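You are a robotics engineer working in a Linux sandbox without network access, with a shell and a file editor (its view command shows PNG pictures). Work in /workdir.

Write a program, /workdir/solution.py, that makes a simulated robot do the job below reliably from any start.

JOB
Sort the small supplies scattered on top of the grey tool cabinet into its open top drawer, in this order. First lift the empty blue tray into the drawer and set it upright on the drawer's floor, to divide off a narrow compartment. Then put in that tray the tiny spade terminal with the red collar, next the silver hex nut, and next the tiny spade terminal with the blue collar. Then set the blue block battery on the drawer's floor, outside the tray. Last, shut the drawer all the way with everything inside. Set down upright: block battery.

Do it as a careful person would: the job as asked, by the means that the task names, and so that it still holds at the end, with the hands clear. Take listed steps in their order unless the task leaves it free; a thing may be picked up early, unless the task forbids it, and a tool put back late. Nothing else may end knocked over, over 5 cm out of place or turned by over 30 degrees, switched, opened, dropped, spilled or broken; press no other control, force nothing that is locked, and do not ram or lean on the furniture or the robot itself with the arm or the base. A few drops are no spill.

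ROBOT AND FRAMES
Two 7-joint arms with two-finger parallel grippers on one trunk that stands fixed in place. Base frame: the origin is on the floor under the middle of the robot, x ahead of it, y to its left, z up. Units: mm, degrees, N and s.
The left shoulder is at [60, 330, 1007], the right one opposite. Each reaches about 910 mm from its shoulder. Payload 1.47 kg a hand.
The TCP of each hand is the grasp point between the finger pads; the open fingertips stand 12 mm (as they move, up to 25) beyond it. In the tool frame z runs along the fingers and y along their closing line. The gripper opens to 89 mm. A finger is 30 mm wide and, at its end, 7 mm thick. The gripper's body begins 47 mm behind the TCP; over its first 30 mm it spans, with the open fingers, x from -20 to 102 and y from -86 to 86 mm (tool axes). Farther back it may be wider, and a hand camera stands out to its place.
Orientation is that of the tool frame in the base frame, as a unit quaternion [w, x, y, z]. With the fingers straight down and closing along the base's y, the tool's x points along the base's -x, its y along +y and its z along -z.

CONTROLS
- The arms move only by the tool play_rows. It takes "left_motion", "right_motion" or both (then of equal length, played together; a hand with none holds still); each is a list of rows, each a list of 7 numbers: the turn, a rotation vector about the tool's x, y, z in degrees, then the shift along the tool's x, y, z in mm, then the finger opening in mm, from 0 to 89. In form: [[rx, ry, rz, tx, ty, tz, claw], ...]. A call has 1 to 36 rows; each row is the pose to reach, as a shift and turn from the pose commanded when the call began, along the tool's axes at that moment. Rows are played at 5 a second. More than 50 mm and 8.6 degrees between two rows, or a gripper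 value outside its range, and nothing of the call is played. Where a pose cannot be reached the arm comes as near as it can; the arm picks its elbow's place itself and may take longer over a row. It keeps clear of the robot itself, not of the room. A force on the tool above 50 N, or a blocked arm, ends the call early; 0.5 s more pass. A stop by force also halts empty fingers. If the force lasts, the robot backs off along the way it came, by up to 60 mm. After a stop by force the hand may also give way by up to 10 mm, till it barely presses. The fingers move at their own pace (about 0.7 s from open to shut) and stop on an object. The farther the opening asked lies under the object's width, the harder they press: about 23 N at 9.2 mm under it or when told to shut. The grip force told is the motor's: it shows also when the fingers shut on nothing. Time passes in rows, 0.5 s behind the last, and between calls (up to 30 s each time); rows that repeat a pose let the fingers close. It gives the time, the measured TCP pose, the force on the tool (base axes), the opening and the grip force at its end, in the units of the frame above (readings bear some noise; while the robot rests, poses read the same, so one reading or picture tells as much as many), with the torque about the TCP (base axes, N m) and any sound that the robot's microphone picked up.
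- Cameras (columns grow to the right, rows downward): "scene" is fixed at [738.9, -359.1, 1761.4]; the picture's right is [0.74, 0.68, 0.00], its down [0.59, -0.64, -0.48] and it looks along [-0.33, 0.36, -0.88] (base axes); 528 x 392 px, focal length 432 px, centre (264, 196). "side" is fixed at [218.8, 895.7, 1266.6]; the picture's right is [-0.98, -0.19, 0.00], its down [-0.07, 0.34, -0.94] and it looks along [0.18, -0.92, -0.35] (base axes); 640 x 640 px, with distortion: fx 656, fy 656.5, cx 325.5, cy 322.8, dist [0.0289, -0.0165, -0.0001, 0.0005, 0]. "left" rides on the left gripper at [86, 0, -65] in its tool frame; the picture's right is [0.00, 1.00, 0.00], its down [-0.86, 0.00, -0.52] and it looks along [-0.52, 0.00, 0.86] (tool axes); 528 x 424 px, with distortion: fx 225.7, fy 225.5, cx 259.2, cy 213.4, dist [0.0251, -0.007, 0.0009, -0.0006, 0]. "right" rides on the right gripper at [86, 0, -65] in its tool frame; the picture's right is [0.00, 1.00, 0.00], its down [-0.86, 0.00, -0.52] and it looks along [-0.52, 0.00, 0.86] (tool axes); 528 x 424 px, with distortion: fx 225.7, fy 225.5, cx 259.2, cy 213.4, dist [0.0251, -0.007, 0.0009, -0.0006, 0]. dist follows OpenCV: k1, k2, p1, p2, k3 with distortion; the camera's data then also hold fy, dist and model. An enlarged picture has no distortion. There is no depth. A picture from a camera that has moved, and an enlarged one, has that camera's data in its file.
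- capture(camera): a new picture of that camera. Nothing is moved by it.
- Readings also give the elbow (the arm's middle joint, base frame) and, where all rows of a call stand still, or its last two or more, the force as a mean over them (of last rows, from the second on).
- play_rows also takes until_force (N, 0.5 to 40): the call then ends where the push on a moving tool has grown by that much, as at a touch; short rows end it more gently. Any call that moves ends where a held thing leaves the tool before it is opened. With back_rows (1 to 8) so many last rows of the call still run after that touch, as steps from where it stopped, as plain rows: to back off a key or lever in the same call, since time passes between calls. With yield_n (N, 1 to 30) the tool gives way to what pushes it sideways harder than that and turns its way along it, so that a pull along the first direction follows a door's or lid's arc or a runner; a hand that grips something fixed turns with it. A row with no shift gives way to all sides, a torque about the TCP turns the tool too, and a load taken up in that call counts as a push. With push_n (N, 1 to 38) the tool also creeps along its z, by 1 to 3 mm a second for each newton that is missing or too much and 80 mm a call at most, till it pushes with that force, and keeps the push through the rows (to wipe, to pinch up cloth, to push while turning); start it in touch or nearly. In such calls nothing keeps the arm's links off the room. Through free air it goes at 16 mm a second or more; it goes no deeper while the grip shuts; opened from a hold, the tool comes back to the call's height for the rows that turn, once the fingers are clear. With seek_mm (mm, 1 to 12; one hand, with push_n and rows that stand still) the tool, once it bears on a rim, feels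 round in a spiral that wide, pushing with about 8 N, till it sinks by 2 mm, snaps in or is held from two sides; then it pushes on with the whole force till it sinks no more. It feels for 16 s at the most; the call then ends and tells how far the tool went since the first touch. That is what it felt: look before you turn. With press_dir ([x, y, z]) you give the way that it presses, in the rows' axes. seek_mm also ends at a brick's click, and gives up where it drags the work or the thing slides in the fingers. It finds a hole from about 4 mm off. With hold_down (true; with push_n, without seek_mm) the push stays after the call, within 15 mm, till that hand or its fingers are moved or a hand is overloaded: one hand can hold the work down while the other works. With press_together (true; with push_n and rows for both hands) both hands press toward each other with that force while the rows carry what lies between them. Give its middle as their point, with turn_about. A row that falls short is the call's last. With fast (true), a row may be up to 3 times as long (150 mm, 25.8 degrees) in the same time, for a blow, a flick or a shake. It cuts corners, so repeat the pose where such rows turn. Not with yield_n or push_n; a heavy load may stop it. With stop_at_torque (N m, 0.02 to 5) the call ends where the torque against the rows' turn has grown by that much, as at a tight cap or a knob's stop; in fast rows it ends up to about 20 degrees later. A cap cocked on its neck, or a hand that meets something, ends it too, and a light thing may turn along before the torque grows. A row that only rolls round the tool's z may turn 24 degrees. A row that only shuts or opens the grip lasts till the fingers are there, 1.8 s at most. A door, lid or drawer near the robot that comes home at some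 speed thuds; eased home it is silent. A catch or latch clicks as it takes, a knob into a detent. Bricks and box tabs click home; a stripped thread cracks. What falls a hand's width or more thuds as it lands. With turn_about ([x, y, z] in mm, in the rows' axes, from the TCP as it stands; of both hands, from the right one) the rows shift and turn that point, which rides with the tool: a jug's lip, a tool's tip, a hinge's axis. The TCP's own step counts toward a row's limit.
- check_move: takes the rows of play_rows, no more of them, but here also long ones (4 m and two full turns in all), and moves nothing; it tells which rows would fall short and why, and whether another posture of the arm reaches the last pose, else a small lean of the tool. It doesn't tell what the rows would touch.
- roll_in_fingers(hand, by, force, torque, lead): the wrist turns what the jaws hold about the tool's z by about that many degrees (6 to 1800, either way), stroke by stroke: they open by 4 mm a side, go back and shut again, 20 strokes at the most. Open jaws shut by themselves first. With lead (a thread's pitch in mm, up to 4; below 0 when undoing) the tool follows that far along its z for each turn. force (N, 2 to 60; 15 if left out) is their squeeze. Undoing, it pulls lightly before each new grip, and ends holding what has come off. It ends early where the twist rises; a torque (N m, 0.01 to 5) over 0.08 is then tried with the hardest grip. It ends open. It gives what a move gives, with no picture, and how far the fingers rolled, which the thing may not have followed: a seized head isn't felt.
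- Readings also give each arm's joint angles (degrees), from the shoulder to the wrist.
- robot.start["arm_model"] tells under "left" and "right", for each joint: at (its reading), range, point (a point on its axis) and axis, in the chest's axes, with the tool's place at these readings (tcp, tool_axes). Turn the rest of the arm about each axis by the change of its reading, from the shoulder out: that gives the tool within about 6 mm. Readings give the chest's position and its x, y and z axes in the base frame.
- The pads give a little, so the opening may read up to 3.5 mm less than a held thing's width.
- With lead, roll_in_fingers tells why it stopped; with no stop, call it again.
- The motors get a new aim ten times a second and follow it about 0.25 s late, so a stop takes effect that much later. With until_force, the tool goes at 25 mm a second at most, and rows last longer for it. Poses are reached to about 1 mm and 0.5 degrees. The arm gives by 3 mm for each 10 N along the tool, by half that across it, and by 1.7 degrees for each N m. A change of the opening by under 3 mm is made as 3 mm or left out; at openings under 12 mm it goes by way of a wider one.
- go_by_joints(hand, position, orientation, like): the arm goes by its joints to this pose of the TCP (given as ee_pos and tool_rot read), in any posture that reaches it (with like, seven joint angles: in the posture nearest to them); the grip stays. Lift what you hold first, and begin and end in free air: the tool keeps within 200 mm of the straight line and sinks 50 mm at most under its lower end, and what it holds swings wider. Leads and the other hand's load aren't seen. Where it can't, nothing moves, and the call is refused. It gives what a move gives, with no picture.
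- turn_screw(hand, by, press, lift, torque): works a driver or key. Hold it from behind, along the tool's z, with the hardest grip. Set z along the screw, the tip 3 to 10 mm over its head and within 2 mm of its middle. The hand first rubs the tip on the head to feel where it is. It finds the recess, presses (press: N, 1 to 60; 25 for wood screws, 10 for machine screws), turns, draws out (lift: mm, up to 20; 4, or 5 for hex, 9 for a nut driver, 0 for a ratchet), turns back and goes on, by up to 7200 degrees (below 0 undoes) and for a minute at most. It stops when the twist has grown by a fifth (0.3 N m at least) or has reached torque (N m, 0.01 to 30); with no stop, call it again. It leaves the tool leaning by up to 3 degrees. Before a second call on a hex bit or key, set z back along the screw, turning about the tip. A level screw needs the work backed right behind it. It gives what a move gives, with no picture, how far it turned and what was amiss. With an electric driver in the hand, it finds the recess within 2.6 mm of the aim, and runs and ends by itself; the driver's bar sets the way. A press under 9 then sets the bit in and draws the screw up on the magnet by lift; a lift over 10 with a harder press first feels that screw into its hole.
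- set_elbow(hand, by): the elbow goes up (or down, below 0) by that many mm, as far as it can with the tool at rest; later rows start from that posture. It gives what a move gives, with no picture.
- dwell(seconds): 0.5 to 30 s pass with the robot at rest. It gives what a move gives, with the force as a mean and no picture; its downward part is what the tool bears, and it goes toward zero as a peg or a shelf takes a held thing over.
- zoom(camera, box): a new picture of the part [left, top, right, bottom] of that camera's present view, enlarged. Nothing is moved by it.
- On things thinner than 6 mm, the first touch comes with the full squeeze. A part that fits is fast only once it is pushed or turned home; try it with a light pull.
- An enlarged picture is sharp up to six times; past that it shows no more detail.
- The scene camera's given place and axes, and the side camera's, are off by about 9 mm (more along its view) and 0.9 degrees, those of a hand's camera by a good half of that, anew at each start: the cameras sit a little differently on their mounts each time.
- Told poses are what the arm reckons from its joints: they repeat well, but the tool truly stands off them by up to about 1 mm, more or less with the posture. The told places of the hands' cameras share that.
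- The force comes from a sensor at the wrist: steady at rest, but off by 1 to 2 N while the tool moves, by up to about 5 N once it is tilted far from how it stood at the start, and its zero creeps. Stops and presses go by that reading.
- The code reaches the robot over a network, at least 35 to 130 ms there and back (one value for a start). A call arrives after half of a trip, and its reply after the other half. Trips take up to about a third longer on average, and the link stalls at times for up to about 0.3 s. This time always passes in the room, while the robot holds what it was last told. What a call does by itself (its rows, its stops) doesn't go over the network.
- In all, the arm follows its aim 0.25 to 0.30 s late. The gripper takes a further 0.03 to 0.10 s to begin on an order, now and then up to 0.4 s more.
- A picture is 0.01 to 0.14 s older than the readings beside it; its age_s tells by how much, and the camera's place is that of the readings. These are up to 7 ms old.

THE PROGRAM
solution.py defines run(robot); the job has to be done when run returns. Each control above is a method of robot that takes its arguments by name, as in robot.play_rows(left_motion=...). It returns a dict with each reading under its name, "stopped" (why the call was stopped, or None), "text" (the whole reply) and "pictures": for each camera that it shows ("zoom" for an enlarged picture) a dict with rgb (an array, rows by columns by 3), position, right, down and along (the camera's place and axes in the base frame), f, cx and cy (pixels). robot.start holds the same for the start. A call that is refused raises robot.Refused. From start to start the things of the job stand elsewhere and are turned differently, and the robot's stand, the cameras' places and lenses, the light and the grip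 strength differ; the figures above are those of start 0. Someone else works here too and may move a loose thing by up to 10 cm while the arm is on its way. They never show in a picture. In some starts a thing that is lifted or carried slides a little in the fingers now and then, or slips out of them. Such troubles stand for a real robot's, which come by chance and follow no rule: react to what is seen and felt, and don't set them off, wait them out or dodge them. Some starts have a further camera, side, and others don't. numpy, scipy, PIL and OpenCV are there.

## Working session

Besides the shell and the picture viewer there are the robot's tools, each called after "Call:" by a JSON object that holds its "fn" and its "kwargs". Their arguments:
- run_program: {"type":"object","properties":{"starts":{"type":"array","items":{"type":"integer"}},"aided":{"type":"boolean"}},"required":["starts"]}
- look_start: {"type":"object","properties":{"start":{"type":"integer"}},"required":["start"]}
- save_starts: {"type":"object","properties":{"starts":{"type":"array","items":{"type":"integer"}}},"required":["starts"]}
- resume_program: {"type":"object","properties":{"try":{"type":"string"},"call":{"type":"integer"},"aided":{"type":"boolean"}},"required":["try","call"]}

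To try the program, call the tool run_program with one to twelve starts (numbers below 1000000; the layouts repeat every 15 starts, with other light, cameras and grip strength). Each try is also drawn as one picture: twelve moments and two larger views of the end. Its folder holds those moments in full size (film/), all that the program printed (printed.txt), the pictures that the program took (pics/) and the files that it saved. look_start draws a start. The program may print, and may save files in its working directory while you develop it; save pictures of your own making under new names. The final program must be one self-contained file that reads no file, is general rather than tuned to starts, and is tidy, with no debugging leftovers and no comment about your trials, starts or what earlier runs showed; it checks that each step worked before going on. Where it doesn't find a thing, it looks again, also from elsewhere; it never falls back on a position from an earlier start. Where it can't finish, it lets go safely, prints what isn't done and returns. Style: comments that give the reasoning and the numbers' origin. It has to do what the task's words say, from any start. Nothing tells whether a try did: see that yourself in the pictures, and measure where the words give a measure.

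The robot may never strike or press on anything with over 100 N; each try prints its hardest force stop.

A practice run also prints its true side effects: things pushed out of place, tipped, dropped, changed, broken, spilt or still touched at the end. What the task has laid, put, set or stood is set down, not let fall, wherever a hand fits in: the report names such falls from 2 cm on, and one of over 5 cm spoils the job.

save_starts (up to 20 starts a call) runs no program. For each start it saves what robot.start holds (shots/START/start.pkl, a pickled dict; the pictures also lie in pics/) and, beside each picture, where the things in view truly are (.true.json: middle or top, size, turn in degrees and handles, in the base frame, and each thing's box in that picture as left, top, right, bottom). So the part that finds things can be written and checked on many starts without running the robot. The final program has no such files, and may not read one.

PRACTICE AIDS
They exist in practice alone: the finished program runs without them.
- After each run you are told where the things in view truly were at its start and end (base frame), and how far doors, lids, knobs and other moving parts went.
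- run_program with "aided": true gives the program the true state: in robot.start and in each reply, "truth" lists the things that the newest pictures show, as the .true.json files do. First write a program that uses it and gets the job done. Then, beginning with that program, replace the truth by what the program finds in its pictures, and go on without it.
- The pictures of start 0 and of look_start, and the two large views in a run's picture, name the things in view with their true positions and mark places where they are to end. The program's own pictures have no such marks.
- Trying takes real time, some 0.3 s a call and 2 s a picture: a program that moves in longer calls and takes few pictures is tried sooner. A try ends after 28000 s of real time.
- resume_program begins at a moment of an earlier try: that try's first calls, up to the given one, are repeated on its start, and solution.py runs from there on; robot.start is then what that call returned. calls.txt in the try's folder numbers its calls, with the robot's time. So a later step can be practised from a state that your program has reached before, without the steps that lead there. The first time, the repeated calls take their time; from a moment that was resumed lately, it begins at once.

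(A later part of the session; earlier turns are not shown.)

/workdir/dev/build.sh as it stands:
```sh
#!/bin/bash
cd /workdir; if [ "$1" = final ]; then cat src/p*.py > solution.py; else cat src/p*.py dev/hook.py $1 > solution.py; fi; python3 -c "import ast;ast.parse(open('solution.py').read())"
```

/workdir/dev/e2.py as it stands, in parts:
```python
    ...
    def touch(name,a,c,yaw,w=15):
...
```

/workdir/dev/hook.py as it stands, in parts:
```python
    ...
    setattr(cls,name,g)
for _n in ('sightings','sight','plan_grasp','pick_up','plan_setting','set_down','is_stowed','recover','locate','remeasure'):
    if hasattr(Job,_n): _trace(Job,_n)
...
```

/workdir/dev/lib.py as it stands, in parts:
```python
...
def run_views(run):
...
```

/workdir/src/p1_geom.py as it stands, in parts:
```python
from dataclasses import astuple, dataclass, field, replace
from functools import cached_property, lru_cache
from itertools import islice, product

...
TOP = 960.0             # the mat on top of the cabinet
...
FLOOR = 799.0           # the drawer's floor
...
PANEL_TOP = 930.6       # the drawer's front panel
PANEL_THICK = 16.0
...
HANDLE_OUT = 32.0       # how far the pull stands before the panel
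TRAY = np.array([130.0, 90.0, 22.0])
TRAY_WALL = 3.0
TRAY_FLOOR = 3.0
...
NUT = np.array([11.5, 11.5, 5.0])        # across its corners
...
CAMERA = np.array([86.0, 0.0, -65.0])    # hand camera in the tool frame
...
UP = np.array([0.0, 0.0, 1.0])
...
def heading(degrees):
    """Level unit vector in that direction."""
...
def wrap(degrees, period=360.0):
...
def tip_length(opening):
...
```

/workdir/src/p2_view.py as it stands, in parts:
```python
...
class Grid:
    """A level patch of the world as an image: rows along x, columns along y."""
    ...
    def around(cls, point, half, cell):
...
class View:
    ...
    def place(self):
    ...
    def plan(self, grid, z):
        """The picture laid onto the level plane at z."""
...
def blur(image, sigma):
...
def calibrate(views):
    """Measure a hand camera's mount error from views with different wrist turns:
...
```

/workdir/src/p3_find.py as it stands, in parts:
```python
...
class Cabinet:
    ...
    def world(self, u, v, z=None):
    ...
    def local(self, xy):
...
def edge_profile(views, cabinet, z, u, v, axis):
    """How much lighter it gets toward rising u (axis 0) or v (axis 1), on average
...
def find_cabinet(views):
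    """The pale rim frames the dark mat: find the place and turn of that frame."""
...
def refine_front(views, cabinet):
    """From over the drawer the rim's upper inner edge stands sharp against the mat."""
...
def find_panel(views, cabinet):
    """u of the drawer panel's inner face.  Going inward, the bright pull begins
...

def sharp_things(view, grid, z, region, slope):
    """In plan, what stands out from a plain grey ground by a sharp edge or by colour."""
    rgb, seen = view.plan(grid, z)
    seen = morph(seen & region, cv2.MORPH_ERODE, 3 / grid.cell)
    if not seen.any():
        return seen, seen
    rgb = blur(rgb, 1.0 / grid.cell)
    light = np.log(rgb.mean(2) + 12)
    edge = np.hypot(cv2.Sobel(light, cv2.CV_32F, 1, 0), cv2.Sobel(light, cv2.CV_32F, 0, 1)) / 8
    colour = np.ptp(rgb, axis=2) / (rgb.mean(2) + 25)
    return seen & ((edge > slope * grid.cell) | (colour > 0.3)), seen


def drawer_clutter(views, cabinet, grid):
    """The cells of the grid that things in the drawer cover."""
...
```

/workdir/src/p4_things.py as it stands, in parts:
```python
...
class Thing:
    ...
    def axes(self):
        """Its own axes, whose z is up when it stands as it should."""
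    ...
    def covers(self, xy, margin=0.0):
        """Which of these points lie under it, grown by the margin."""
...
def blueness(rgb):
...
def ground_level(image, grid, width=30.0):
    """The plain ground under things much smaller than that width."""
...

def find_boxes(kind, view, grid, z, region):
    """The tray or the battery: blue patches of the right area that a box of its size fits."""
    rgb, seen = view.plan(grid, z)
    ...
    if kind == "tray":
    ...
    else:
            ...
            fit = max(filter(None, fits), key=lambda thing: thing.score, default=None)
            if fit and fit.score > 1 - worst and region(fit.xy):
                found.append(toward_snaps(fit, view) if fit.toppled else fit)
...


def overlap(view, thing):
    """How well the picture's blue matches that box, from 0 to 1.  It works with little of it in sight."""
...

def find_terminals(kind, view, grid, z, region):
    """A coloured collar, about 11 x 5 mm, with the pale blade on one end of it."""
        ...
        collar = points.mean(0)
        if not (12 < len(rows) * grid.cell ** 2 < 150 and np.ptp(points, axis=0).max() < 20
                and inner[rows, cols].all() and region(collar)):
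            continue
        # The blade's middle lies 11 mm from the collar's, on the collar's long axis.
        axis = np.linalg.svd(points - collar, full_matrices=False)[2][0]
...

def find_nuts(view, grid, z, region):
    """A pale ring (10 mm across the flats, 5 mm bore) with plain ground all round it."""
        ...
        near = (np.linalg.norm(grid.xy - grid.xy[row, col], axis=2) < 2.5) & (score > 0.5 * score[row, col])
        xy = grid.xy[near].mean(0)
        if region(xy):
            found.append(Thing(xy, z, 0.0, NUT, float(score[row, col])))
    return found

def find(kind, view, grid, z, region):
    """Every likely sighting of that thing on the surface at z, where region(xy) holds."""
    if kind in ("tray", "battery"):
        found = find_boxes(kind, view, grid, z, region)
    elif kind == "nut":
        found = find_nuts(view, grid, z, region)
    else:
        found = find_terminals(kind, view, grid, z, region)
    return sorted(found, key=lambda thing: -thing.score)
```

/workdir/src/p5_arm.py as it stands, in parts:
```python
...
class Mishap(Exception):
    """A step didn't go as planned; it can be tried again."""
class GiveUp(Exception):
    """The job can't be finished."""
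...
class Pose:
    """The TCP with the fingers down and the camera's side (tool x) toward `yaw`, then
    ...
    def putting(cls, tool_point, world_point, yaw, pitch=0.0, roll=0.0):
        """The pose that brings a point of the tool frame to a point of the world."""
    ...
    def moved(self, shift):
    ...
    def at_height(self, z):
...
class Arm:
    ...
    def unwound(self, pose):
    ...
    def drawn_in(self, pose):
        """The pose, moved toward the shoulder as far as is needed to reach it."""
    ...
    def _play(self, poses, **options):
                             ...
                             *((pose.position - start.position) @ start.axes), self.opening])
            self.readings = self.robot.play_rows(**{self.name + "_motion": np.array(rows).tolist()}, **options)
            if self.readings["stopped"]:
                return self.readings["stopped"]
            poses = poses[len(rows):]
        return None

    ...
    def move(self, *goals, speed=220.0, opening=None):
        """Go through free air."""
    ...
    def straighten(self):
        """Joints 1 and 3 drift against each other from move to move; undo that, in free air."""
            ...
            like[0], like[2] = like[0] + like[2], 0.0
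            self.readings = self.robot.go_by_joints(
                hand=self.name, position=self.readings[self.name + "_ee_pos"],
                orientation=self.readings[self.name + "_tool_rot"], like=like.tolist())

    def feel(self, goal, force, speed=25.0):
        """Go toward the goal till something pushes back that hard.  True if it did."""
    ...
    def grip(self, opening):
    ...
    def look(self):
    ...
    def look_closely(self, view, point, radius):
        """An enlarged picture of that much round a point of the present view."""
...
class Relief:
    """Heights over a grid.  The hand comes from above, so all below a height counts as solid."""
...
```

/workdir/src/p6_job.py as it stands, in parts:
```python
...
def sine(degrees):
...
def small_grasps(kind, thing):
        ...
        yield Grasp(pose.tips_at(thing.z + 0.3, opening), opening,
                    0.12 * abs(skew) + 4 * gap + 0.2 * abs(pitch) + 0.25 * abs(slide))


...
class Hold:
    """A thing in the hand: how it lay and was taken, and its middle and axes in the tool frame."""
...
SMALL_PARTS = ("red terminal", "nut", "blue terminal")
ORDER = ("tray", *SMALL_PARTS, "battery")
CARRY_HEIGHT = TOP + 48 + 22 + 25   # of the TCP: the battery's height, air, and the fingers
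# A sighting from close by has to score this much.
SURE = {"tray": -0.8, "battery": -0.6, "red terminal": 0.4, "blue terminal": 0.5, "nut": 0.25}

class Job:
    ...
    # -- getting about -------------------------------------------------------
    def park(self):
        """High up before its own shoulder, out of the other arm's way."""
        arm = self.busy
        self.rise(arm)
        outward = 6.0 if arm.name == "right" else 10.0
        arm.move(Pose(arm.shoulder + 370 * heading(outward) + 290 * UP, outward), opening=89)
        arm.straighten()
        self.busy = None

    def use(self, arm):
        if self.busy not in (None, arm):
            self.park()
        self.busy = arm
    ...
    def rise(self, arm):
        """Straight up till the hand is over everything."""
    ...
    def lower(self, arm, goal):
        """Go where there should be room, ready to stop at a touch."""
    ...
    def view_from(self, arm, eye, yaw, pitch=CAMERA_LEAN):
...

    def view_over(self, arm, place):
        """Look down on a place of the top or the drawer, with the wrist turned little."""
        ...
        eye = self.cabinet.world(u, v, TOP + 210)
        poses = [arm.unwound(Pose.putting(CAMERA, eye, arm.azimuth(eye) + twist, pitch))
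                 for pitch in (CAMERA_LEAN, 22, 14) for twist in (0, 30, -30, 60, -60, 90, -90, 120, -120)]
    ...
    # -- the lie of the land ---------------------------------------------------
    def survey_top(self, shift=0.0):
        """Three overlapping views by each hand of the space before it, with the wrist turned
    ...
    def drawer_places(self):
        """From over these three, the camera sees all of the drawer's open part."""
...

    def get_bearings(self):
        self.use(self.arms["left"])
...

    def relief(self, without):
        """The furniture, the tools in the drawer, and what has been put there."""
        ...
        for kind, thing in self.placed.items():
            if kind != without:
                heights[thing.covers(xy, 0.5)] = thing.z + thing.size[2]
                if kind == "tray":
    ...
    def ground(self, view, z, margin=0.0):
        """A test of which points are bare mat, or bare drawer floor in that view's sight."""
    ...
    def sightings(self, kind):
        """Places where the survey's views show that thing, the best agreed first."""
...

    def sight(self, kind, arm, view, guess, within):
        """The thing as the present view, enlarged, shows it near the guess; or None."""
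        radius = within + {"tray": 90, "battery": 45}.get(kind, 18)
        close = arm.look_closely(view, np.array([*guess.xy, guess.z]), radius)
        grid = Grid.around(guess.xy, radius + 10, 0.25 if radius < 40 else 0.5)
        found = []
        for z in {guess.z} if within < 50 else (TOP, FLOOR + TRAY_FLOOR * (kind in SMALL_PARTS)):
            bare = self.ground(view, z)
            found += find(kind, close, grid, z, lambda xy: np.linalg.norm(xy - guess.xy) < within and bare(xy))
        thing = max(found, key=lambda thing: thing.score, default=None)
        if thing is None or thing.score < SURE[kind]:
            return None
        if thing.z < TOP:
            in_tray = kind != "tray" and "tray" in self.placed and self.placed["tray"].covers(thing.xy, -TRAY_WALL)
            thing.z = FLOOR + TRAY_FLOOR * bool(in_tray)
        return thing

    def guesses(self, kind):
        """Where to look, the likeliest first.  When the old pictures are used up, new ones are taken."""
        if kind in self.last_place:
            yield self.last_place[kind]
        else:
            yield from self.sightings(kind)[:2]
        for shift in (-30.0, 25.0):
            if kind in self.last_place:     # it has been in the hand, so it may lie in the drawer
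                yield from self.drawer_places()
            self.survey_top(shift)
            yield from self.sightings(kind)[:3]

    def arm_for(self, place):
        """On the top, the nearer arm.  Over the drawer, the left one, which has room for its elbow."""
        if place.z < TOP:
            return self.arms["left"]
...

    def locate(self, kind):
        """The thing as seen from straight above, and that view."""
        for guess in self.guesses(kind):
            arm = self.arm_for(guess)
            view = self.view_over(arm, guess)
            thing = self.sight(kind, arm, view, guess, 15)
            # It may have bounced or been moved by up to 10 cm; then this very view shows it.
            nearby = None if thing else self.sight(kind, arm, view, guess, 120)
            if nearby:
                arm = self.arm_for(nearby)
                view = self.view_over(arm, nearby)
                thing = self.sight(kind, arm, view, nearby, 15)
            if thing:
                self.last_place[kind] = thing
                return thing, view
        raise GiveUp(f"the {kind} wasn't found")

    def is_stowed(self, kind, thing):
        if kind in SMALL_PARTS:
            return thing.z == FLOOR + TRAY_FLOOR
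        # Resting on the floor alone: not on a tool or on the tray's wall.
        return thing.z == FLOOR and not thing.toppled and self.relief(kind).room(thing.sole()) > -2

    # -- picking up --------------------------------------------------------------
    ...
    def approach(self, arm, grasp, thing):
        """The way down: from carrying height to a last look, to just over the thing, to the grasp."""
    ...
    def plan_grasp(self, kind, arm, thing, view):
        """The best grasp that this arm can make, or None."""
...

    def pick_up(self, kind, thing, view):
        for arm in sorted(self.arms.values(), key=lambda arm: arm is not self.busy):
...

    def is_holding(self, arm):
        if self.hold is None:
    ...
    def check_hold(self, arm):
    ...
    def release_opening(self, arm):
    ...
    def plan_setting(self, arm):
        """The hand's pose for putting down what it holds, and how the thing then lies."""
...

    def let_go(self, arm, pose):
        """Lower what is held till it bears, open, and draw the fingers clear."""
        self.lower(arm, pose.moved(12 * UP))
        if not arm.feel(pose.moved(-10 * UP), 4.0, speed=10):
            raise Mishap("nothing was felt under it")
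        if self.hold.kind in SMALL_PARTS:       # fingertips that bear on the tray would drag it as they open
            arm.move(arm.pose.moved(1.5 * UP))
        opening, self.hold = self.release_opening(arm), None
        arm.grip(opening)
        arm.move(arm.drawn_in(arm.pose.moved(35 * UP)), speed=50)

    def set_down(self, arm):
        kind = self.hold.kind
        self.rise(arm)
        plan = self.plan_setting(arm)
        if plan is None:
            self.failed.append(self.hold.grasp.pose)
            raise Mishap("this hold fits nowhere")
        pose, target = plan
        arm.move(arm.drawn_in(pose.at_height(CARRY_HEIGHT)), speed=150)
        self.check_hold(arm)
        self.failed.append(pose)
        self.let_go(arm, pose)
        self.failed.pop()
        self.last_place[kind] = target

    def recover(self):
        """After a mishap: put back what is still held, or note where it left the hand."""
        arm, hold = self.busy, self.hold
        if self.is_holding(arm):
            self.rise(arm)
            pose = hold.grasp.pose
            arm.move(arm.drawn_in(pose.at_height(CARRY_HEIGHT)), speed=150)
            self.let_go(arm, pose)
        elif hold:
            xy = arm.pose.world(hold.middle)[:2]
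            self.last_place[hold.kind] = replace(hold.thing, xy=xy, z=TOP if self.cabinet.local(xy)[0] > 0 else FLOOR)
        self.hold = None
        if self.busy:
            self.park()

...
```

View /workdir/dev/v.png

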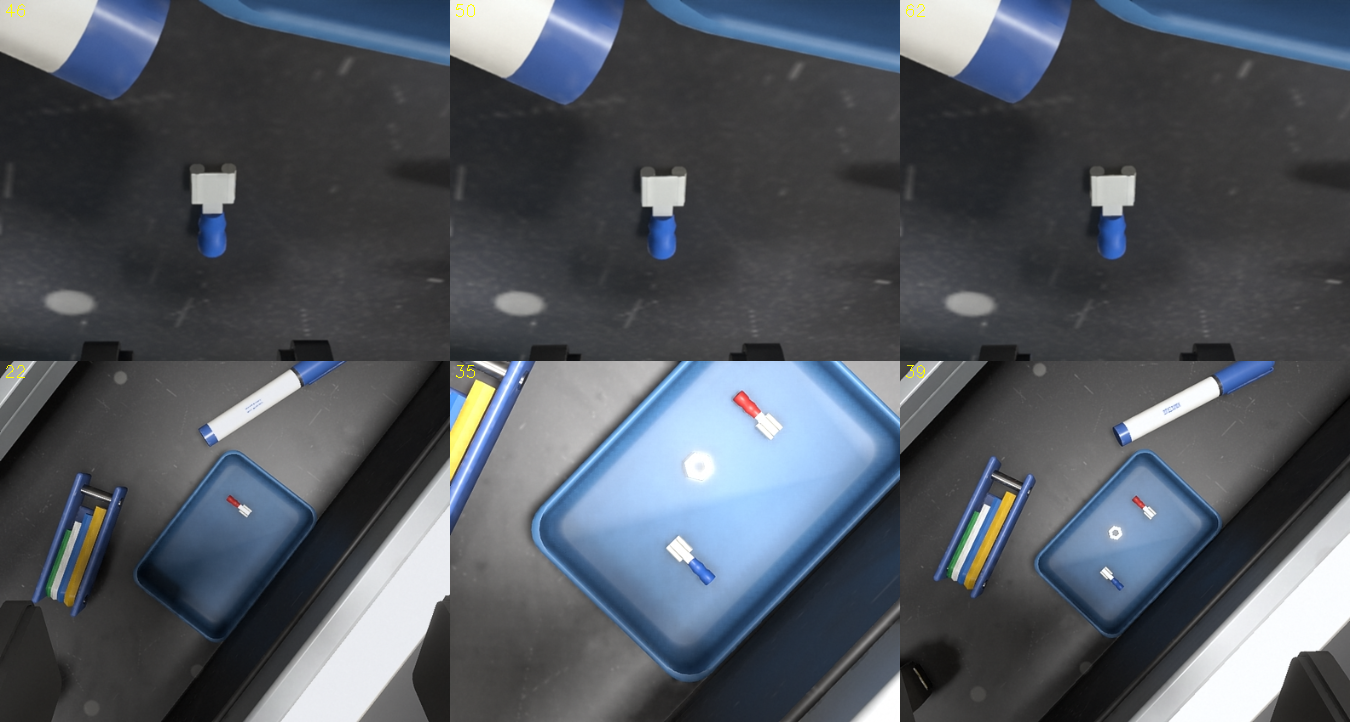

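```bash
cd /workdir && grep -h "plan_grasp" runs/0{09,10}_start*/log.txt | sed 's/Thing//; s/ s[0-9.-]* h[0-9]*//; s/view[0-9]*//; s/  > plan_grasp //' | awk '{c=$(NF-1); sub("c","",c); sub("\\)","",c); if (c+0>4) print}' | cut -c1-130; cat > dev/t1.py <<'E'
exec(open('/workdir/dev/lib.py').read())
V,cab,cl=run_views('/workdir/runs/010_start16'); ims=[]
for n in (46,50):
    g=Grid.around(np.array([386.,10]),36,0.25); rgb,seen=V[n].plan(g,FLOOR+2.5); rgb=blur(rgb,1.2); gr=ground_level(rgb,g)
    c=blueness(rgb) - np.maximum(blueness(gr) - 0.05, 0)
    ims+=[np.clip(rgb*1.5,0,255).astype(np.uint8)[...,::-1],np.dstack([np.clip(c*400,0,255),(c>0.13)*255,seen*60]).astype(np.uint8)]
cv2.imwrite('/workdir/dev/v.png',np.hstack(ims))
E
python3 dev/t1.py
```

```text
[red terminal right (691.3,-38.7 z960 yaw42) ] -> Grasp(Pose(700.5,-30.3,987.8 y42 p10 r0) o21 c7.7) 0.2s
[battery right (446.1,-210.6 z960 yaw24) ] -> Grasp(Pose(446.1,-210.6,1001.0 y24 p0 r0) o42 c7.9) 0.1s
[battery right (698.8,-105.9 z960 yaw41) ] -> Grasp(Pose(697.7,-106.9,1002.4 y41 p6 r0) o42 c6.7) 0.1s
[battery right (470.0,-184.8 z960 yaw48) ] -> Grasp(Pose(470.0,-184.8,999.8 y-42 p0 r0) o50 c5.6) 0.1s
[blue terminal left (386.0,9.8 z799 yaw-165) ] -> Grasp(Pose(379.9,8.2,828.5 y-165 p-24 r0) o21 c39.5) 0.5s
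[blue terminal left (385.6,9.8 z799 yaw-165) ] -> Grasp(Pose(379.6,8.1,828.5 y-165 p-24 r0) o21 c51.7) 0.5s
[blue terminal left (385.5,9.7 z799 yaw-165) ] -> Grasp(Pose(379.5,8.1,828.5 y-165 p-24 r0) o21 c63.7) 0.6s
[blue terminal left (385.8,9.8 z799 yaw-165) ] -> Grasp(Pose(379.8,8.2,828.5 y-165 p-24 r0) o21 c75.7) 0.5s
[blue terminal left (385.6,10.0 z799 yaw-165) ] -> Grasp(Pose(379.6,8.3,828.5 y-165 p-24 r0) o21 c87.7) 0.5s
[blue terminal left (386.0,9.7 z799 yaw-165) ] -> Grasp(Pose(380.0,8.1,828.5 y-165 p-24 r0) o21 c99.3) 0.5s
[blue terminal left (385.8,9.9 z799 yaw-165) ] -> Grasp(Pose(379.8,8.2,828.5 y-165 p-24 r0) o21 c111.7) 0.5s
[battery right (502.0,-200.4 z960 yaw42) ] -> Grasp(Pose(502.0,-200.4,999.8 y-48 p0 r0) o50 c5.6) 0.1s
[red terminal left (510.5,44.7 z960 yaw153) ] -> Grasp(Pose(510.5,44.7,985.0 y5 p0 r0) o33 c4.2) 0.3s
[battery right (563.7,-181.2 z960 yaw32) ] -> Grasp(Pose(563.7,-181.2,999.8 y-58 p0 r0) o50 c5.7) 0.1s
[blue terminal right (682.1,-289.9 z960 yaw-49) ] -> Grasp(Pose(680.4,-285.0,985.5 y-59 p0 r0) o25 c4.6) 0.3s
[battery right (473.9,-217.8 z960 yaw84) ] -> Grasp(Pose(473.9,-217.8,999.8 y-6 p0 r0) o50 c5.2) 0.1s
[red terminal left (517.7,354.8 z960 yaw-156) ] -> Grasp(Pose(510.1,346.7,984.8 y69 p0 r0) o37 c7.6) 0.4s
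[red terminal left (443.3,318.0 z960 yaw74) ] -> Grasp(Pose(448.1,334.3,985.6 y74 p0 r0) o21 c5.5) 0.3s
[battery left (482.2,42.6 z960 yaw-53) ] -> Grasp(Pose(482.2,42.6,1001.0 y-53 p0 r0) o42 c8.0) 0.1s
[red terminal right (446.1,-46.8 z960 yaw-155) ] -> Grasp(Pose(446.1,-46.8,985.6 y25 p0 r0) o21 c11.3) 0.4s
[blue terminal right (442.3,-86.3 z960 yaw55) ] -> Grasp(Pose(456.6,-79.4,984.8 y10 p0 r0) o37 c8.4) 0.3s
[battery right (710.3,-242.0 z960 yaw-85) ] -> Grasp(Pose(710.7,-246.3,1004.5 y95 p18 r0) o42 c6.3) 0.1s
[nut left (639.9,194.5 z960 yaw0) ] -> Grasp(Pose(639.9,194.5,985.5 y-60 p0 r0) o25 c9.9) 0.7s
[blue terminal right (431.6,-149.4 z960 yaw174) ] -> Grasp(Pose(436.5,-149.9,985.6 y-6 p0 r0) o21 c13.1) 0.5s
[battery right (722.1,-112.0 z960 yaw73) ] -> Grasp(Pose(720.8,-116.1,1004.5 y73 p18 r0) o42 c5.9) 0.1s
[battery right (756.2,-33.8 z960 yaw-9) ] -> Grasp(Pose(749.3,-32.7,1005.3 y-9 p30 r0) o42 c20.7) 0.1s
```

View /workdir/dev/v.png

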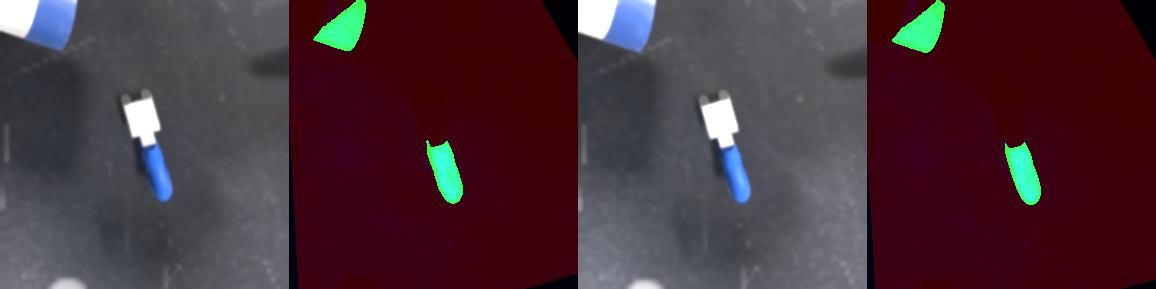

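```bash
cd /workdir && python3 - <<'E'
def sub(f,a,b):
    s=open(f).read(); assert s.count(a)==1,(f,a,s.count(a)); open(f,'w').write(s.replace(a,b))
def between(f,a,b,new):
    s=open(f).read(); i=s.index(a); j=s.index(b,i) if b else len(s); open(f,'w').write(s[:i]+new+s[j:])
f='src/p4_things.py'
sub(f,'''        if not (12 < len(rows) * grid.cell ** 2 < 150 and np.ptp(points, axis=0).max() < 20
                and inner[rows, cols].all() and region(collar)):
            continue
''','''        if not (12 < len(rows) * grid.cell ** 2 < 150 and np.ptp(points, axis=0).max() < 20
                and inner[rows, cols].all()):
            continue
''')
sub(f,'def find_terminals(kind, view, grid, z, region):','def find_terminals(kind, view, grid, z):')
sub(f,'def find_nuts(view, grid, z, region):','def find_nuts(view, grid, z):')
sub(f,'def find_boxes(kind, view, grid, z, region):','def find_boxes(kind, view, grid, z):')
sub(f,'if fit and fit.score > 1 - worst and region(fit.xy):','if fit and fit.score > 1 - worst:')
sub(f,'''        xy = grid.xy[near].mean(0)
        if region(xy):
            found.append(Thing(xy, z, 0.0, NUT, float(score[row, col])))
''','''        found.append(Thing(grid.xy[near].mean(0), z, 0.0, NUT, float(score[row, col])))
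''')
between(f,'    if kind in ("tray", "battery"):\n        found = find_boxes',None,'''    if kind in ("tray", "battery"):
        found = find_boxes(kind, view, grid, z)
    elif kind == "nut":
        found = find_nuts(view, grid, z)
    else:
        found = find_terminals(kind, view, grid, z)
    return sorted((thing for thing in found if region(thing.xy)), key=lambda thing: -thing.score)
''')

f='src/p5_arm.py'
sub(f,'''            self.readings = self.robot.play_rows(**{self.name + "_motion": np.array(rows).tolist()}, **options)
''','''            try:
                self.readings = self.robot.play_rows(**{self.name + "_motion": np.array(rows).tolist()}, **options)
            except self.robot.Refused as refusal:
                return str(refusal)
''')
sub(f,'''            self.readings = self.robot.go_by_joints(
                hand=self.name, position=self.readings[self.name + "_ee_pos"],
                orientation=self.readings[self.name + "_tool_rot"], like=like.tolist())
''','''            with suppress(self.robot.Refused):      # nothing has moved then, and the drift does no harm yet
                self.readings = self.robot.go_by_joints(
                    hand=self.name, position=self.readings[self.name + "_ee_pos"],
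                    orientation=self.readings[self.name + "_tool_rot"], like=like.tolist())
''')
sub('src/p1_geom.py','from dataclasses','from contextlib import suppress\nfrom dataclasses')

f='src/p6_job.py'
sub(f,'''                    0.12 * abs(skew) + 4 * gap + 0.2 * abs(pitch) + 0.25 * abs(slide))
''','''                    (0.12 + 0.02 * abs(slide)) * abs(skew) + 4 * gap + 0.2 * abs(pitch) + 0.25 * abs(slide))
''')
sub(f,'"red terminal": 0.4, "blue terminal": 0.5, "nut": 0.25}','"red terminal": 0.5, "blue terminal": 0.55, "nut": 0.6}')
between(f,'    def park(self):','    def use(self, arm):','''    def park(self):
        """The busy arm goes high up before its own shoulder, out of the other arm's way."""
        arm = self.busy
        if arm:
            self.rise(arm)
            outward = 6.0 if arm.name == "right" else 10.0
            arm.move(Pose(arm.shoulder + 370 * heading(outward) + 290 * UP, outward), opening=89)
            arm.straighten()
            self.busy = None

''')
sub(f,'''        if self.busy not in (None, arm):
''','''        if self.busy is not arm:
''')
between(f,'    def view_over(self, arm, place):','        poses = [arm.unwound(Pose.putting(CAMERA, eye','''    def view_over(self, arm, place, aside=0.0):
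        """Look down on a place of the top or the drawer, with the wrist turned little."""
        self.use(arm)
        u, v = self.cabinet.local(place.xy)
        if place.z < TOP:   # from over the middle of the opening; from its front, to see under the top
            u = np.clip(-100 - 2 * max(u + 20, 0), self.cabinet.panel + 25, 0)
        eye = self.cabinet.world(u, v + aside, TOP + 210)
''')
between(f,'    def get_bearings(self):','    def relief(self, without):','''    def get_bearings(self, attempt):
        """Calibrate the hand cameras; find the cabinet, its drawer and the tools in it."""
        agreeing = [calibrate(views) for views in self.survey_top(SURVEY_SHIFTS[attempt]).values()]
        cabinet = self.cabinet = find_cabinet(self.top_views)
        if min(agreeing) < 40 or cabinet is None:
            raise Mishap("the cabinet's top wasn't made out")
        # The left arm has room to fold for these views.
        left = self.use(self.arms["left"])
        views = [self.view_from(left, [*place.xy, TOP + 200], cabinet.yaw - 90) for place in self.drawer_places()]
        refine_front(views, cabinet)
        cabinet.panel = find_panel(views, cabinet)
        if cabinet.panel is None:
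            raise Mishap("the open drawer wasn't made out")
        x, y = cabinet.origin
        self.grid = Grid(x - 340, x + 540, y - 440, y + 440, 2.0)
        self.clutter = Relief(self.grid, np.where(drawer_clutter(views, cabinet, self.grid), TOP, 0.0))
        # The wall is 500 mm from the cabinet's middle; the elbow's housing takes 60 of them.
        self.arms["right"].least_elbow_y = y - 500 + 60 + 15
        self.park()
        return True

''')
sub(f,'''            if kind != without:
''','''            if kind != without and not (without == "tray" and kind in SMALL_PARTS):
''')
sub(f,'''    def survey_top(self, shift=0.0):''','''    def survey_top(self, shift):''')
sub(f,'''# A sighting from close by''','''SURVEY_SHIFTS = (0.0, -30.0, 25.0)  # a survey that is repeated looks from a little elsewhere
# A sighting from close by''')
between(f,'    def sight(self, kind, arm, view, guess, within):','    def arm_for(self, place):','''    def sight(self, kind, arm, view, guess, within):
        """The thing as the present view, enlarged, shows it near the guess; or None."""
        radius = within + {"tray": 90, "battery": 45}.get(kind, 24)
        close = arm.look_closely(view, np.array([*guess.xy, guess.z]), radius)
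        grid = Grid.around(guess.xy, radius + 10, 0.25 if radius < 40 else 0.5)
        found = []
        for z in {guess.z} if within < 50 else (TOP, FLOOR + TRAY_FLOOR * (kind in SMALL_PARTS)):
            # Parts of the tools can pass for the small things, but none for the tray.
            likely = self.cabinet.in_drawer if kind == "tray" and z < TOP else self.ground(view, z)
            found += find(kind, close, grid, z, lambda xy: np.linalg.norm(xy - guess.xy) < within and likely(xy))
        thing = max(found, key=lambda thing: thing.score, default=None)
        return thing if thing and thing.score > SURE[kind] else None

    def follow_tray(self, arm, view):
        """Bring the tray's place in the drawer up to date, if this view shows it.  True if it has moved."""
        before = self.placed["tray"]
        now = self.placed["tray"] = self.sight("tray", arm, view, before, 110) or before
        return np.linalg.norm(now.xy - before.xy) + abs(wrap(now.yaw - before.yaw, 180)) > 7

    def guesses(self, kind):
        """Where to look, the likeliest first.  When the old pictures are used up, new ones are taken."""
        if kind in self.last_place:
            yield from [self.last_place[kind]] * 2
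        else:
            yield from self.sightings(kind)[:2]
        for shift in SURVEY_SHIFTS[1:]:
            if kind in self.last_place:     # it has been in the hand, so it may lie in the drawer
                yield from self.drawer_places()
            self.survey_top(shift)
            yield from self.sightings(kind)[:3]

''')
between(f,'    def locate(self, kind):','    def is_stowed(','''    def locate(self, kind):
        """The thing as seen from above, and that view."""
        # Glare or a finger may hide it from one place and not from another.
        for guess, aside in zip(self.guesses(kind), cycle((0.0, 60.0, -60.0))):
            arm = self.arm_for(guess)
            view = self.view_over(arm, guess, aside)
            thing = self.sight(kind, arm, view, guess, 15)
            # It may have bounced or been moved by up to 10 cm; then this very view shows it.
            nearby = None if thing else self.sight(kind, arm, view, guess, 120)
            if nearby:
                arm = self.arm_for(nearby)
                view = self.view_over(arm, nearby, aside / 2)
                thing = self.sight(kind, arm, view, nearby, 15)
            if not thing:
                continue
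            if thing.z < TOP and kind != "tray":
                self.follow_tray(arm, view)
                thing.z = FLOOR + TRAY_FLOOR * bool(self.placed["tray"].covers(thing.xy, -TRAY_WALL))
            self.last_place[kind] = thing
            return thing, view
        raise GiveUp(f"the {kind} wasn't found")

''')
sub('src/p1_geom.py','import islice, product','import cycle, islice, product')
between(f,'    def pick_up(self, kind, thing, view):','    def is_holding(','''    def choose_grasp(self, kind, thing, view):
        """An arm and its grasp: the arm that has just looked, unless the other can do clearly better."""
        choices = []
        for arm in sorted(self.arms.values(), key=lambda arm: arm is not self.busy):
            grasp = self.plan_grasp(kind, arm, thing, view)
            if grasp:
                choices.append((grasp.cost + 4 * len(choices), arm, grasp))
                if grasp.cost < 6:
                    break
        if not choices:
            raise GiveUp(f"no hand can get at the {kind}")
        return min(choices, key=lambda choice: choice[0])[1:]

    def pick_up(self, kind, thing, view):
        arm, grasp = self.choose_grasp(kind, thing, view)
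        above, hover, clear, pose = self.approach(self.use(arm), grasp, thing)
        self.failed.append(pose)
        arm.move(above, opening=grasp.opening)
        self.lower(arm, hover)
        again = self.sight(kind, arm, arm.look(), thing, 8)
        if again is None:
            raise Mishap("it is no longer where it was seen")
        # The arm's own reckoning of its height can be 3 mm out, so the ground is found by touch.
        if kind in SMALL_PARTS:
            pose = pose.moved([*(again.xy - thing.xy), 0])
            self.lower(arm, pose.moved(7 * UP))
            if not arm.feel(pose.moved(-7 * UP), 2.5, speed=8):
                raise Mishap("the fingertips didn't meet the ground")
            # The tips draw back a little as they shut; the arm's give keeps them on the ground.
            arm.move(arm.pose.moved(-(0.8 + 7 * sine(pose.roll)) * UP))
        else:
            self.lower(arm, clear)
            if arm.feel(pose, 4.0, speed=15):
                arm.move(arm.pose.moved(2 * UP))
            if overlap(arm.look(), thing) < (0.6 if kind == "tray" else 0.45):
                raise Mishap("it is no longer between the fingers")
        arm.grip(0)
        middle = (thing.middle - pose.position) @ pose.axes
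        if kind == "tray":      # the pinch has laid its wall flat between the fingers
            pose = replace(pose, roll=0.0)
            middle = (thing.middle - pose.position) @ pose.axes
            middle[1] = np.sign(middle[1]) * min((TRAY[:2] - TRAY_WALL) / 2, key=lambda half: abs(half - abs(middle[1])))
        self.hold = Hold(kind, thing, grasp, middle, pose.axes.T @ thing.axes)
        arm.move(clear, hover, speed=60)
        self.check_hold(arm)
        self.failed.pop()
        if kind == "tray" and thing.z == TOP:
            self.clearing = thing
        return arm

''')
between(f,'    def let_go(self, arm, pose):',None,'''    def let_go(self, arm, pose):
        """Lower what is held till it bears, open, and draw the fingers clear."""
        self.lower(arm, pose.moved(22 * UP))
        # It bears early if it has slid in the fingers; so an early touch counts when it repeats.
        for _ in range(2):
            if not arm.feel(pose.moved(-12 * UP), 4.0, speed=10):
                raise Mishap("nothing was felt under it")
            if arm.pose.position[2] < pose.position[2] + 5:
                break
        self.open_hand(arm)

    def open_hand(self, arm):
        if self.hold.kind in SMALL_PARTS:       # fingertips that bear on the tray would drag it as they open
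            arm.move(arm.pose.moved(1.5 * UP))
        opening, self.hold = self.release_opening(arm), None
        arm.grip(opening)
        arm.move(arm.drawn_in(arm.pose.moved(35 * UP)), speed=50)

    def set_down(self, arm):
        kind = self.hold.kind
        self.rise(arm)
        for _ in range(3):
            plan = self.plan_setting(arm)
            if plan is None:
                self.failed.append(self.hold.grasp.pose)
                raise Mishap("this hold fits nowhere")
            pose, target = plan
            arm.move(arm.drawn_in(pose.at_height(CARRY_HEIGHT)), speed=150)
            self.check_hold(arm)
            if kind == "tray" or target.z == TOP or not self.follow_tray(arm, arm.look()):
                break
        self.failed.append(pose)
        self.last_place[kind] = target
        self.let_go(arm, pose)
        self.failed.pop()

    def stow(self, kind):
        """True if a look shows the thing where it belongs; else it is taken there."""
        self.placed.pop(kind, None)
        thing, view = self.locate(kind)
        if self.is_stowed(kind, thing):
            self.placed[kind] = thing
            return True
        self.set_down(self.pick_up(kind, thing, view))
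        return False

    # -- shutting ------------------------------------------------------------------
    def shut_drawer(self):
        """Push on the pull with the closed fingers: steadily, lest the battery tip, and the last part slowly."""
        arm, cabinet = self.use(self.arms["left"]), self.cabinet

        def before_pull(panel, gap):
            # The fingers' edge (15 mm from their middle) bears on the pull's lip.
            point = cabinet.world(panel - PANEL_THICK - HANDLE_OUT - 15 - gap, 0.0, PANEL_TOP - 18)
            return Pose.putting([0, 0, tip_length(0)], point, cabinet.yaw)

        start, home = before_pull(cabinet.panel, 12), before_pull(PANEL_THICK, 0)
        arm.move(start.at_height(CARRY_HEIGHT), opening=6)
        self.lower(arm, start)
        # The drawer runs with about 5 N; its catch takes well under 18 N more.
        if not arm.feel(before_pull(PANEL_THICK, 25), 25.0):
            arm.feel(before_pull(PANEL_THICK, -12), 18.0, speed=10)
        short = (home.position - arm.pose.position) @ heading(cabinet.yaw)
        arm.move(arm.pose.moved(-15 * heading(cabinet.yaw)), speed=50)
        self.rise(arm)
        if abs(short) > 8:
            raise Mishap(f"it stopped {short:.0f} mm before the place where it is shut")
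        if not looks_shut(self.view_from(arm, cabinet.world(-85.0, 0.0, TOP + 200), cabinet.yaw - 90), cabinet):
            raise Mishap("it didn't stay shut")
        return True

    # -- mishaps -------------------------------------------------------------------
    def recover(self):
        """Put back what is still held, or note where it left the hand; then get clear."""
        arm, hold = self.busy, self.hold
        if self.is_holding(arm):
            self.rise(arm)
            arm.move(arm.drawn_in(hold.grasp.pose.at_height(CARRY_HEIGHT)), speed=150)
            self.last_place[hold.kind] = hold.thing
            self.let_go(arm, hold.grasp.pose)
        elif hold:
            xy = arm.pose.world(hold.middle)[:2]
            self.last_place[hold.kind] = replace(hold.thing, xy=xy, z=TOP if self.cabinet.local(xy)[0] > 0 else FLOOR)
            self.hold = None
        self.park()

    def persist(self, name, step, tries):
        """Repeat step(attempt) till it returns True, recovering after each mishap."""
        troubled = False
        for attempt in range(tries):
            try:
                if troubled:
                    self.recover()
                    troubled = False
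                if step(attempt):
                    return
            except Mishap as mishap:
                print(f"{name}: {mishap}")
                troubled = True
        raise GiveUp(f"{name}: no success in {tries} tries")

    def stand_down(self):
        """End with empty hands, clear of everything."""
        with suppress(Mishap):
            self.recover()
        with suppress(Mishap):
            arm = self.busy
            # What couldn't be put back is set on whatever lies right under it.
            if self.is_holding(arm) and arm.feel(arm.pose.at_height(FLOOR), 4.0):
                self.open_hand(arm)
            self.park()


def run(robot):
    job = Job(robot)
    try:
        job.persist("first look", job.get_bearings, len(SURVEY_SHIFTS))
        for kind in ORDER:
            job.persist(kind, lambda _: job.stow(kind), 10)
            job.park()
        # Nothing can be mended in a shut drawer, so each thing is looked at once more.
        for kind in ORDER:
            job.persist(kind, lambda _: job.stow(kind), 6)
        job.park()
        job.persist("drawer", lambda _: job.shut_drawer(), 3)
        print("Done: everything is in the drawer, and the drawer is shut.")
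    except (GiveUp, Mishap) as reason:
        left = [f"the {kind} isn't put away" for kind in ORDER if kind not in job.placed]
        print(f"Not done ({reason}):", ", ".join([*left, "the drawer isn't shut"]))
    job.stand_down()
''')
sub('src/p3_find.py','def sharp_things(','''def looks_shut(view, cabinet):
    """Whether the bright pull begins where it does when the panel is flush with the front."""
    u = np.arange(-70.0, -10.0)
    pull = edge_profile([view], cabinet, PANEL_TOP - 2.5, u, np.arange(-200.0, 200.0, 4), 0)
    return abs(u[np.abs(pull).argmax()] + HANDLE_OUT) < 6


def sharp_things(''')
E
cat > dev/t_shut.py <<'E'
exec(open('/workdir/dev/lib.py').read())
np.set_printoptions(precision=1,suppress=True,linewidth=250)
for run in sorted(glob.glob('/workdir/runs/010_start*'))[1:]:
    V,cab,cl=run_views(run); u=np.arange(-56.,6.,2); print(run[-2:],looks_shut(V[-1],cab),(10*edge_profile(V[-1:],cab,PANEL_TOP-2.5,np.arange(-56.,6.),np.arange(-200.,200.,4),0)[::2]).round().astype(int))
print(u)
E
python3 dev/t_shut.py; python3 dev/pv.py runs/010_start29 1 600 -1
```

```text
17 True [ 0  1  2  0  0  0  0  0 -2 -2  0  4  3  0  0  0  0  0  0  0  0  0  0  0  0  0 -1 -2 -5 -3  0]
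18 True [ 0  1  2  0  0  0  0  0 -2 -2  1  4  2  0  0  0  0  0  0  0  0  0  0  0  0  0  0 -3 -5 -2  0]
21 True [ 0  2  0  0  0  0  0  0 -2 -2  1  4  2  0  0  0  0  0  0  0  0  0  0  0  0  0 -1 -2 -4 -2  0]
22 True [ 0  1  3  0  0  0  0  0 -1 -3 -1  5  5  1  0  0  0  0  0  0  0  0  0  0  0  0  0 -1 -5 -5  0]
23 True [ 0  1  2  0  0  0  0  0 -1 -2 -1  4  4  0  0  0  0  0  0  0  0  0  0  0  0  0  0 -1 -4 -4  0]
24 True [ 0  2  2  0  0  0  0  0 -2 -2  2  4  2  0  0  0  0  0  0  0  0  0  0  0  0  0 -1 -3 -5 -2  0]
25 True [ 0 -2  1  3  0  0  0  0 -1 -3 -2  5  4  0  0  0  0  0  0  0  0  0  0  0  0  0  0 -1 -5 -4  0]
26 True [ 0 -1  2  1  0  0  0  0 -1 -3 -1  4  4  0  0  0  0  0  0  0  0  0  0  0  0  0  0 -1 -5 -4  0]
27 True [ 0  2  1  0  0  0  0  0 -2 -3  1  5  3  0  0  0  0  0  0  0  0  0  0  0  0  0 -1 -2 -5 -3  0]
28 True [ 0  0  3  0  0  0  0  0 -2 -3  0  5  4  0  0  0  0  0  0  0  0  0  0  0  0  0  0 -2 -5 -4  0]
29 True [ 0  1  2  0  0  0  0  0 -2 -2  1  4  3  0  0  0  0  0  0  0  0  0  0  0  0  0  0 -2 -5 -3  0]
[-56. -54. -52. -50. -48. -46. -44. -42. -40. -38. -36. -34. -32. -30. -28. -26. -24. -22. -20. -18. -16. -14. -12. -10.  -8.  -6.  -4.  -2.   0.   2.   4.]
```

View /workdir/dev/v.png

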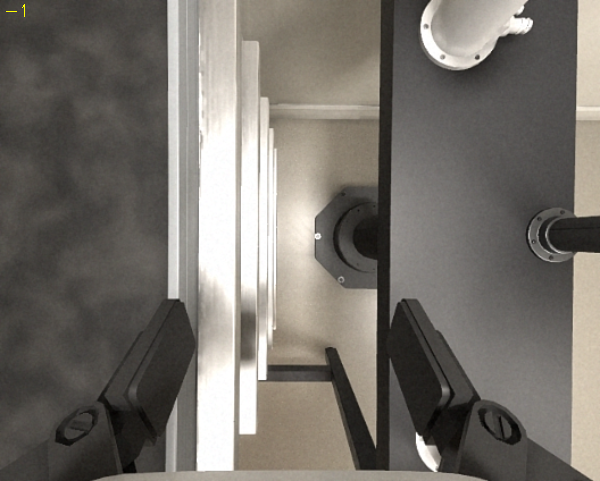

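```bash
cd /workdir && python3 - <<'E'
def sub(f,a,b):
    s=open(f).read(); assert s.count(a)==1,(f,a,s.count(a)); open(f,'w').write(s.replace(a,b))
sub('src/p3_find.py','return abs(u[np.abs(pull).argmax()] + HANDLE_OUT) < 6','return pull.max() > 0.15 and abs(u[pull.argmax()] + HANDLE_OUT) < 6')
s=open('dev/hook.py').read().replace("'locate','remeasure'","'locate','follow_tray'"); open('dev/hook.py','w').write(s)
E
cat > dev/x_drop.py <<'E'
_DROP=set(__KINDS__); _IN=[False]; _play0=Arm._play; _sd0=Job.set_down
def _sd(s,arm):
    _IN[0]=True
    try: return _sd0(s,arm)
    finally: _IN[0]=False
Job.set_down=_sd
def _play(s,poses,**o):
    j=_JOB[0]
    if _IN[0] and j.hold and j.hold.kind in _DROP and not o and np.linalg.norm(poses[-1].position[:2]-s.pose.position[:2])>40:
        _DROP.remove(j.hold.kind); rng=np.random.default_rng(int(abs(poses[0].position.sum())*1000))
        k=int(len(poses)*rng.uniform(__LO__,1.0))+1
        _play0(s,poses[:k]); s.opening=s.width+8; _play0(s,[s.pose]*3); s.opening=0.0; _play0(s,[s.pose]*3); return 'forced slip'
    return _play0(s,poses,**o)
Arm._play=_play
E
cat > dev/drop.sh <<'E'
#!/bin/bash
cd /workdir; sed "s/__KINDS__/$1/; s/__LO__/$2/" dev/x_drop.py > /tmp/x.py; dev/build.sh /tmp/x.py
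E
chmod +x dev/drop.sh; dev/drop.sh "['red terminal','nut','blue terminal','battery']" 0.45
```

```text
(no output)
```

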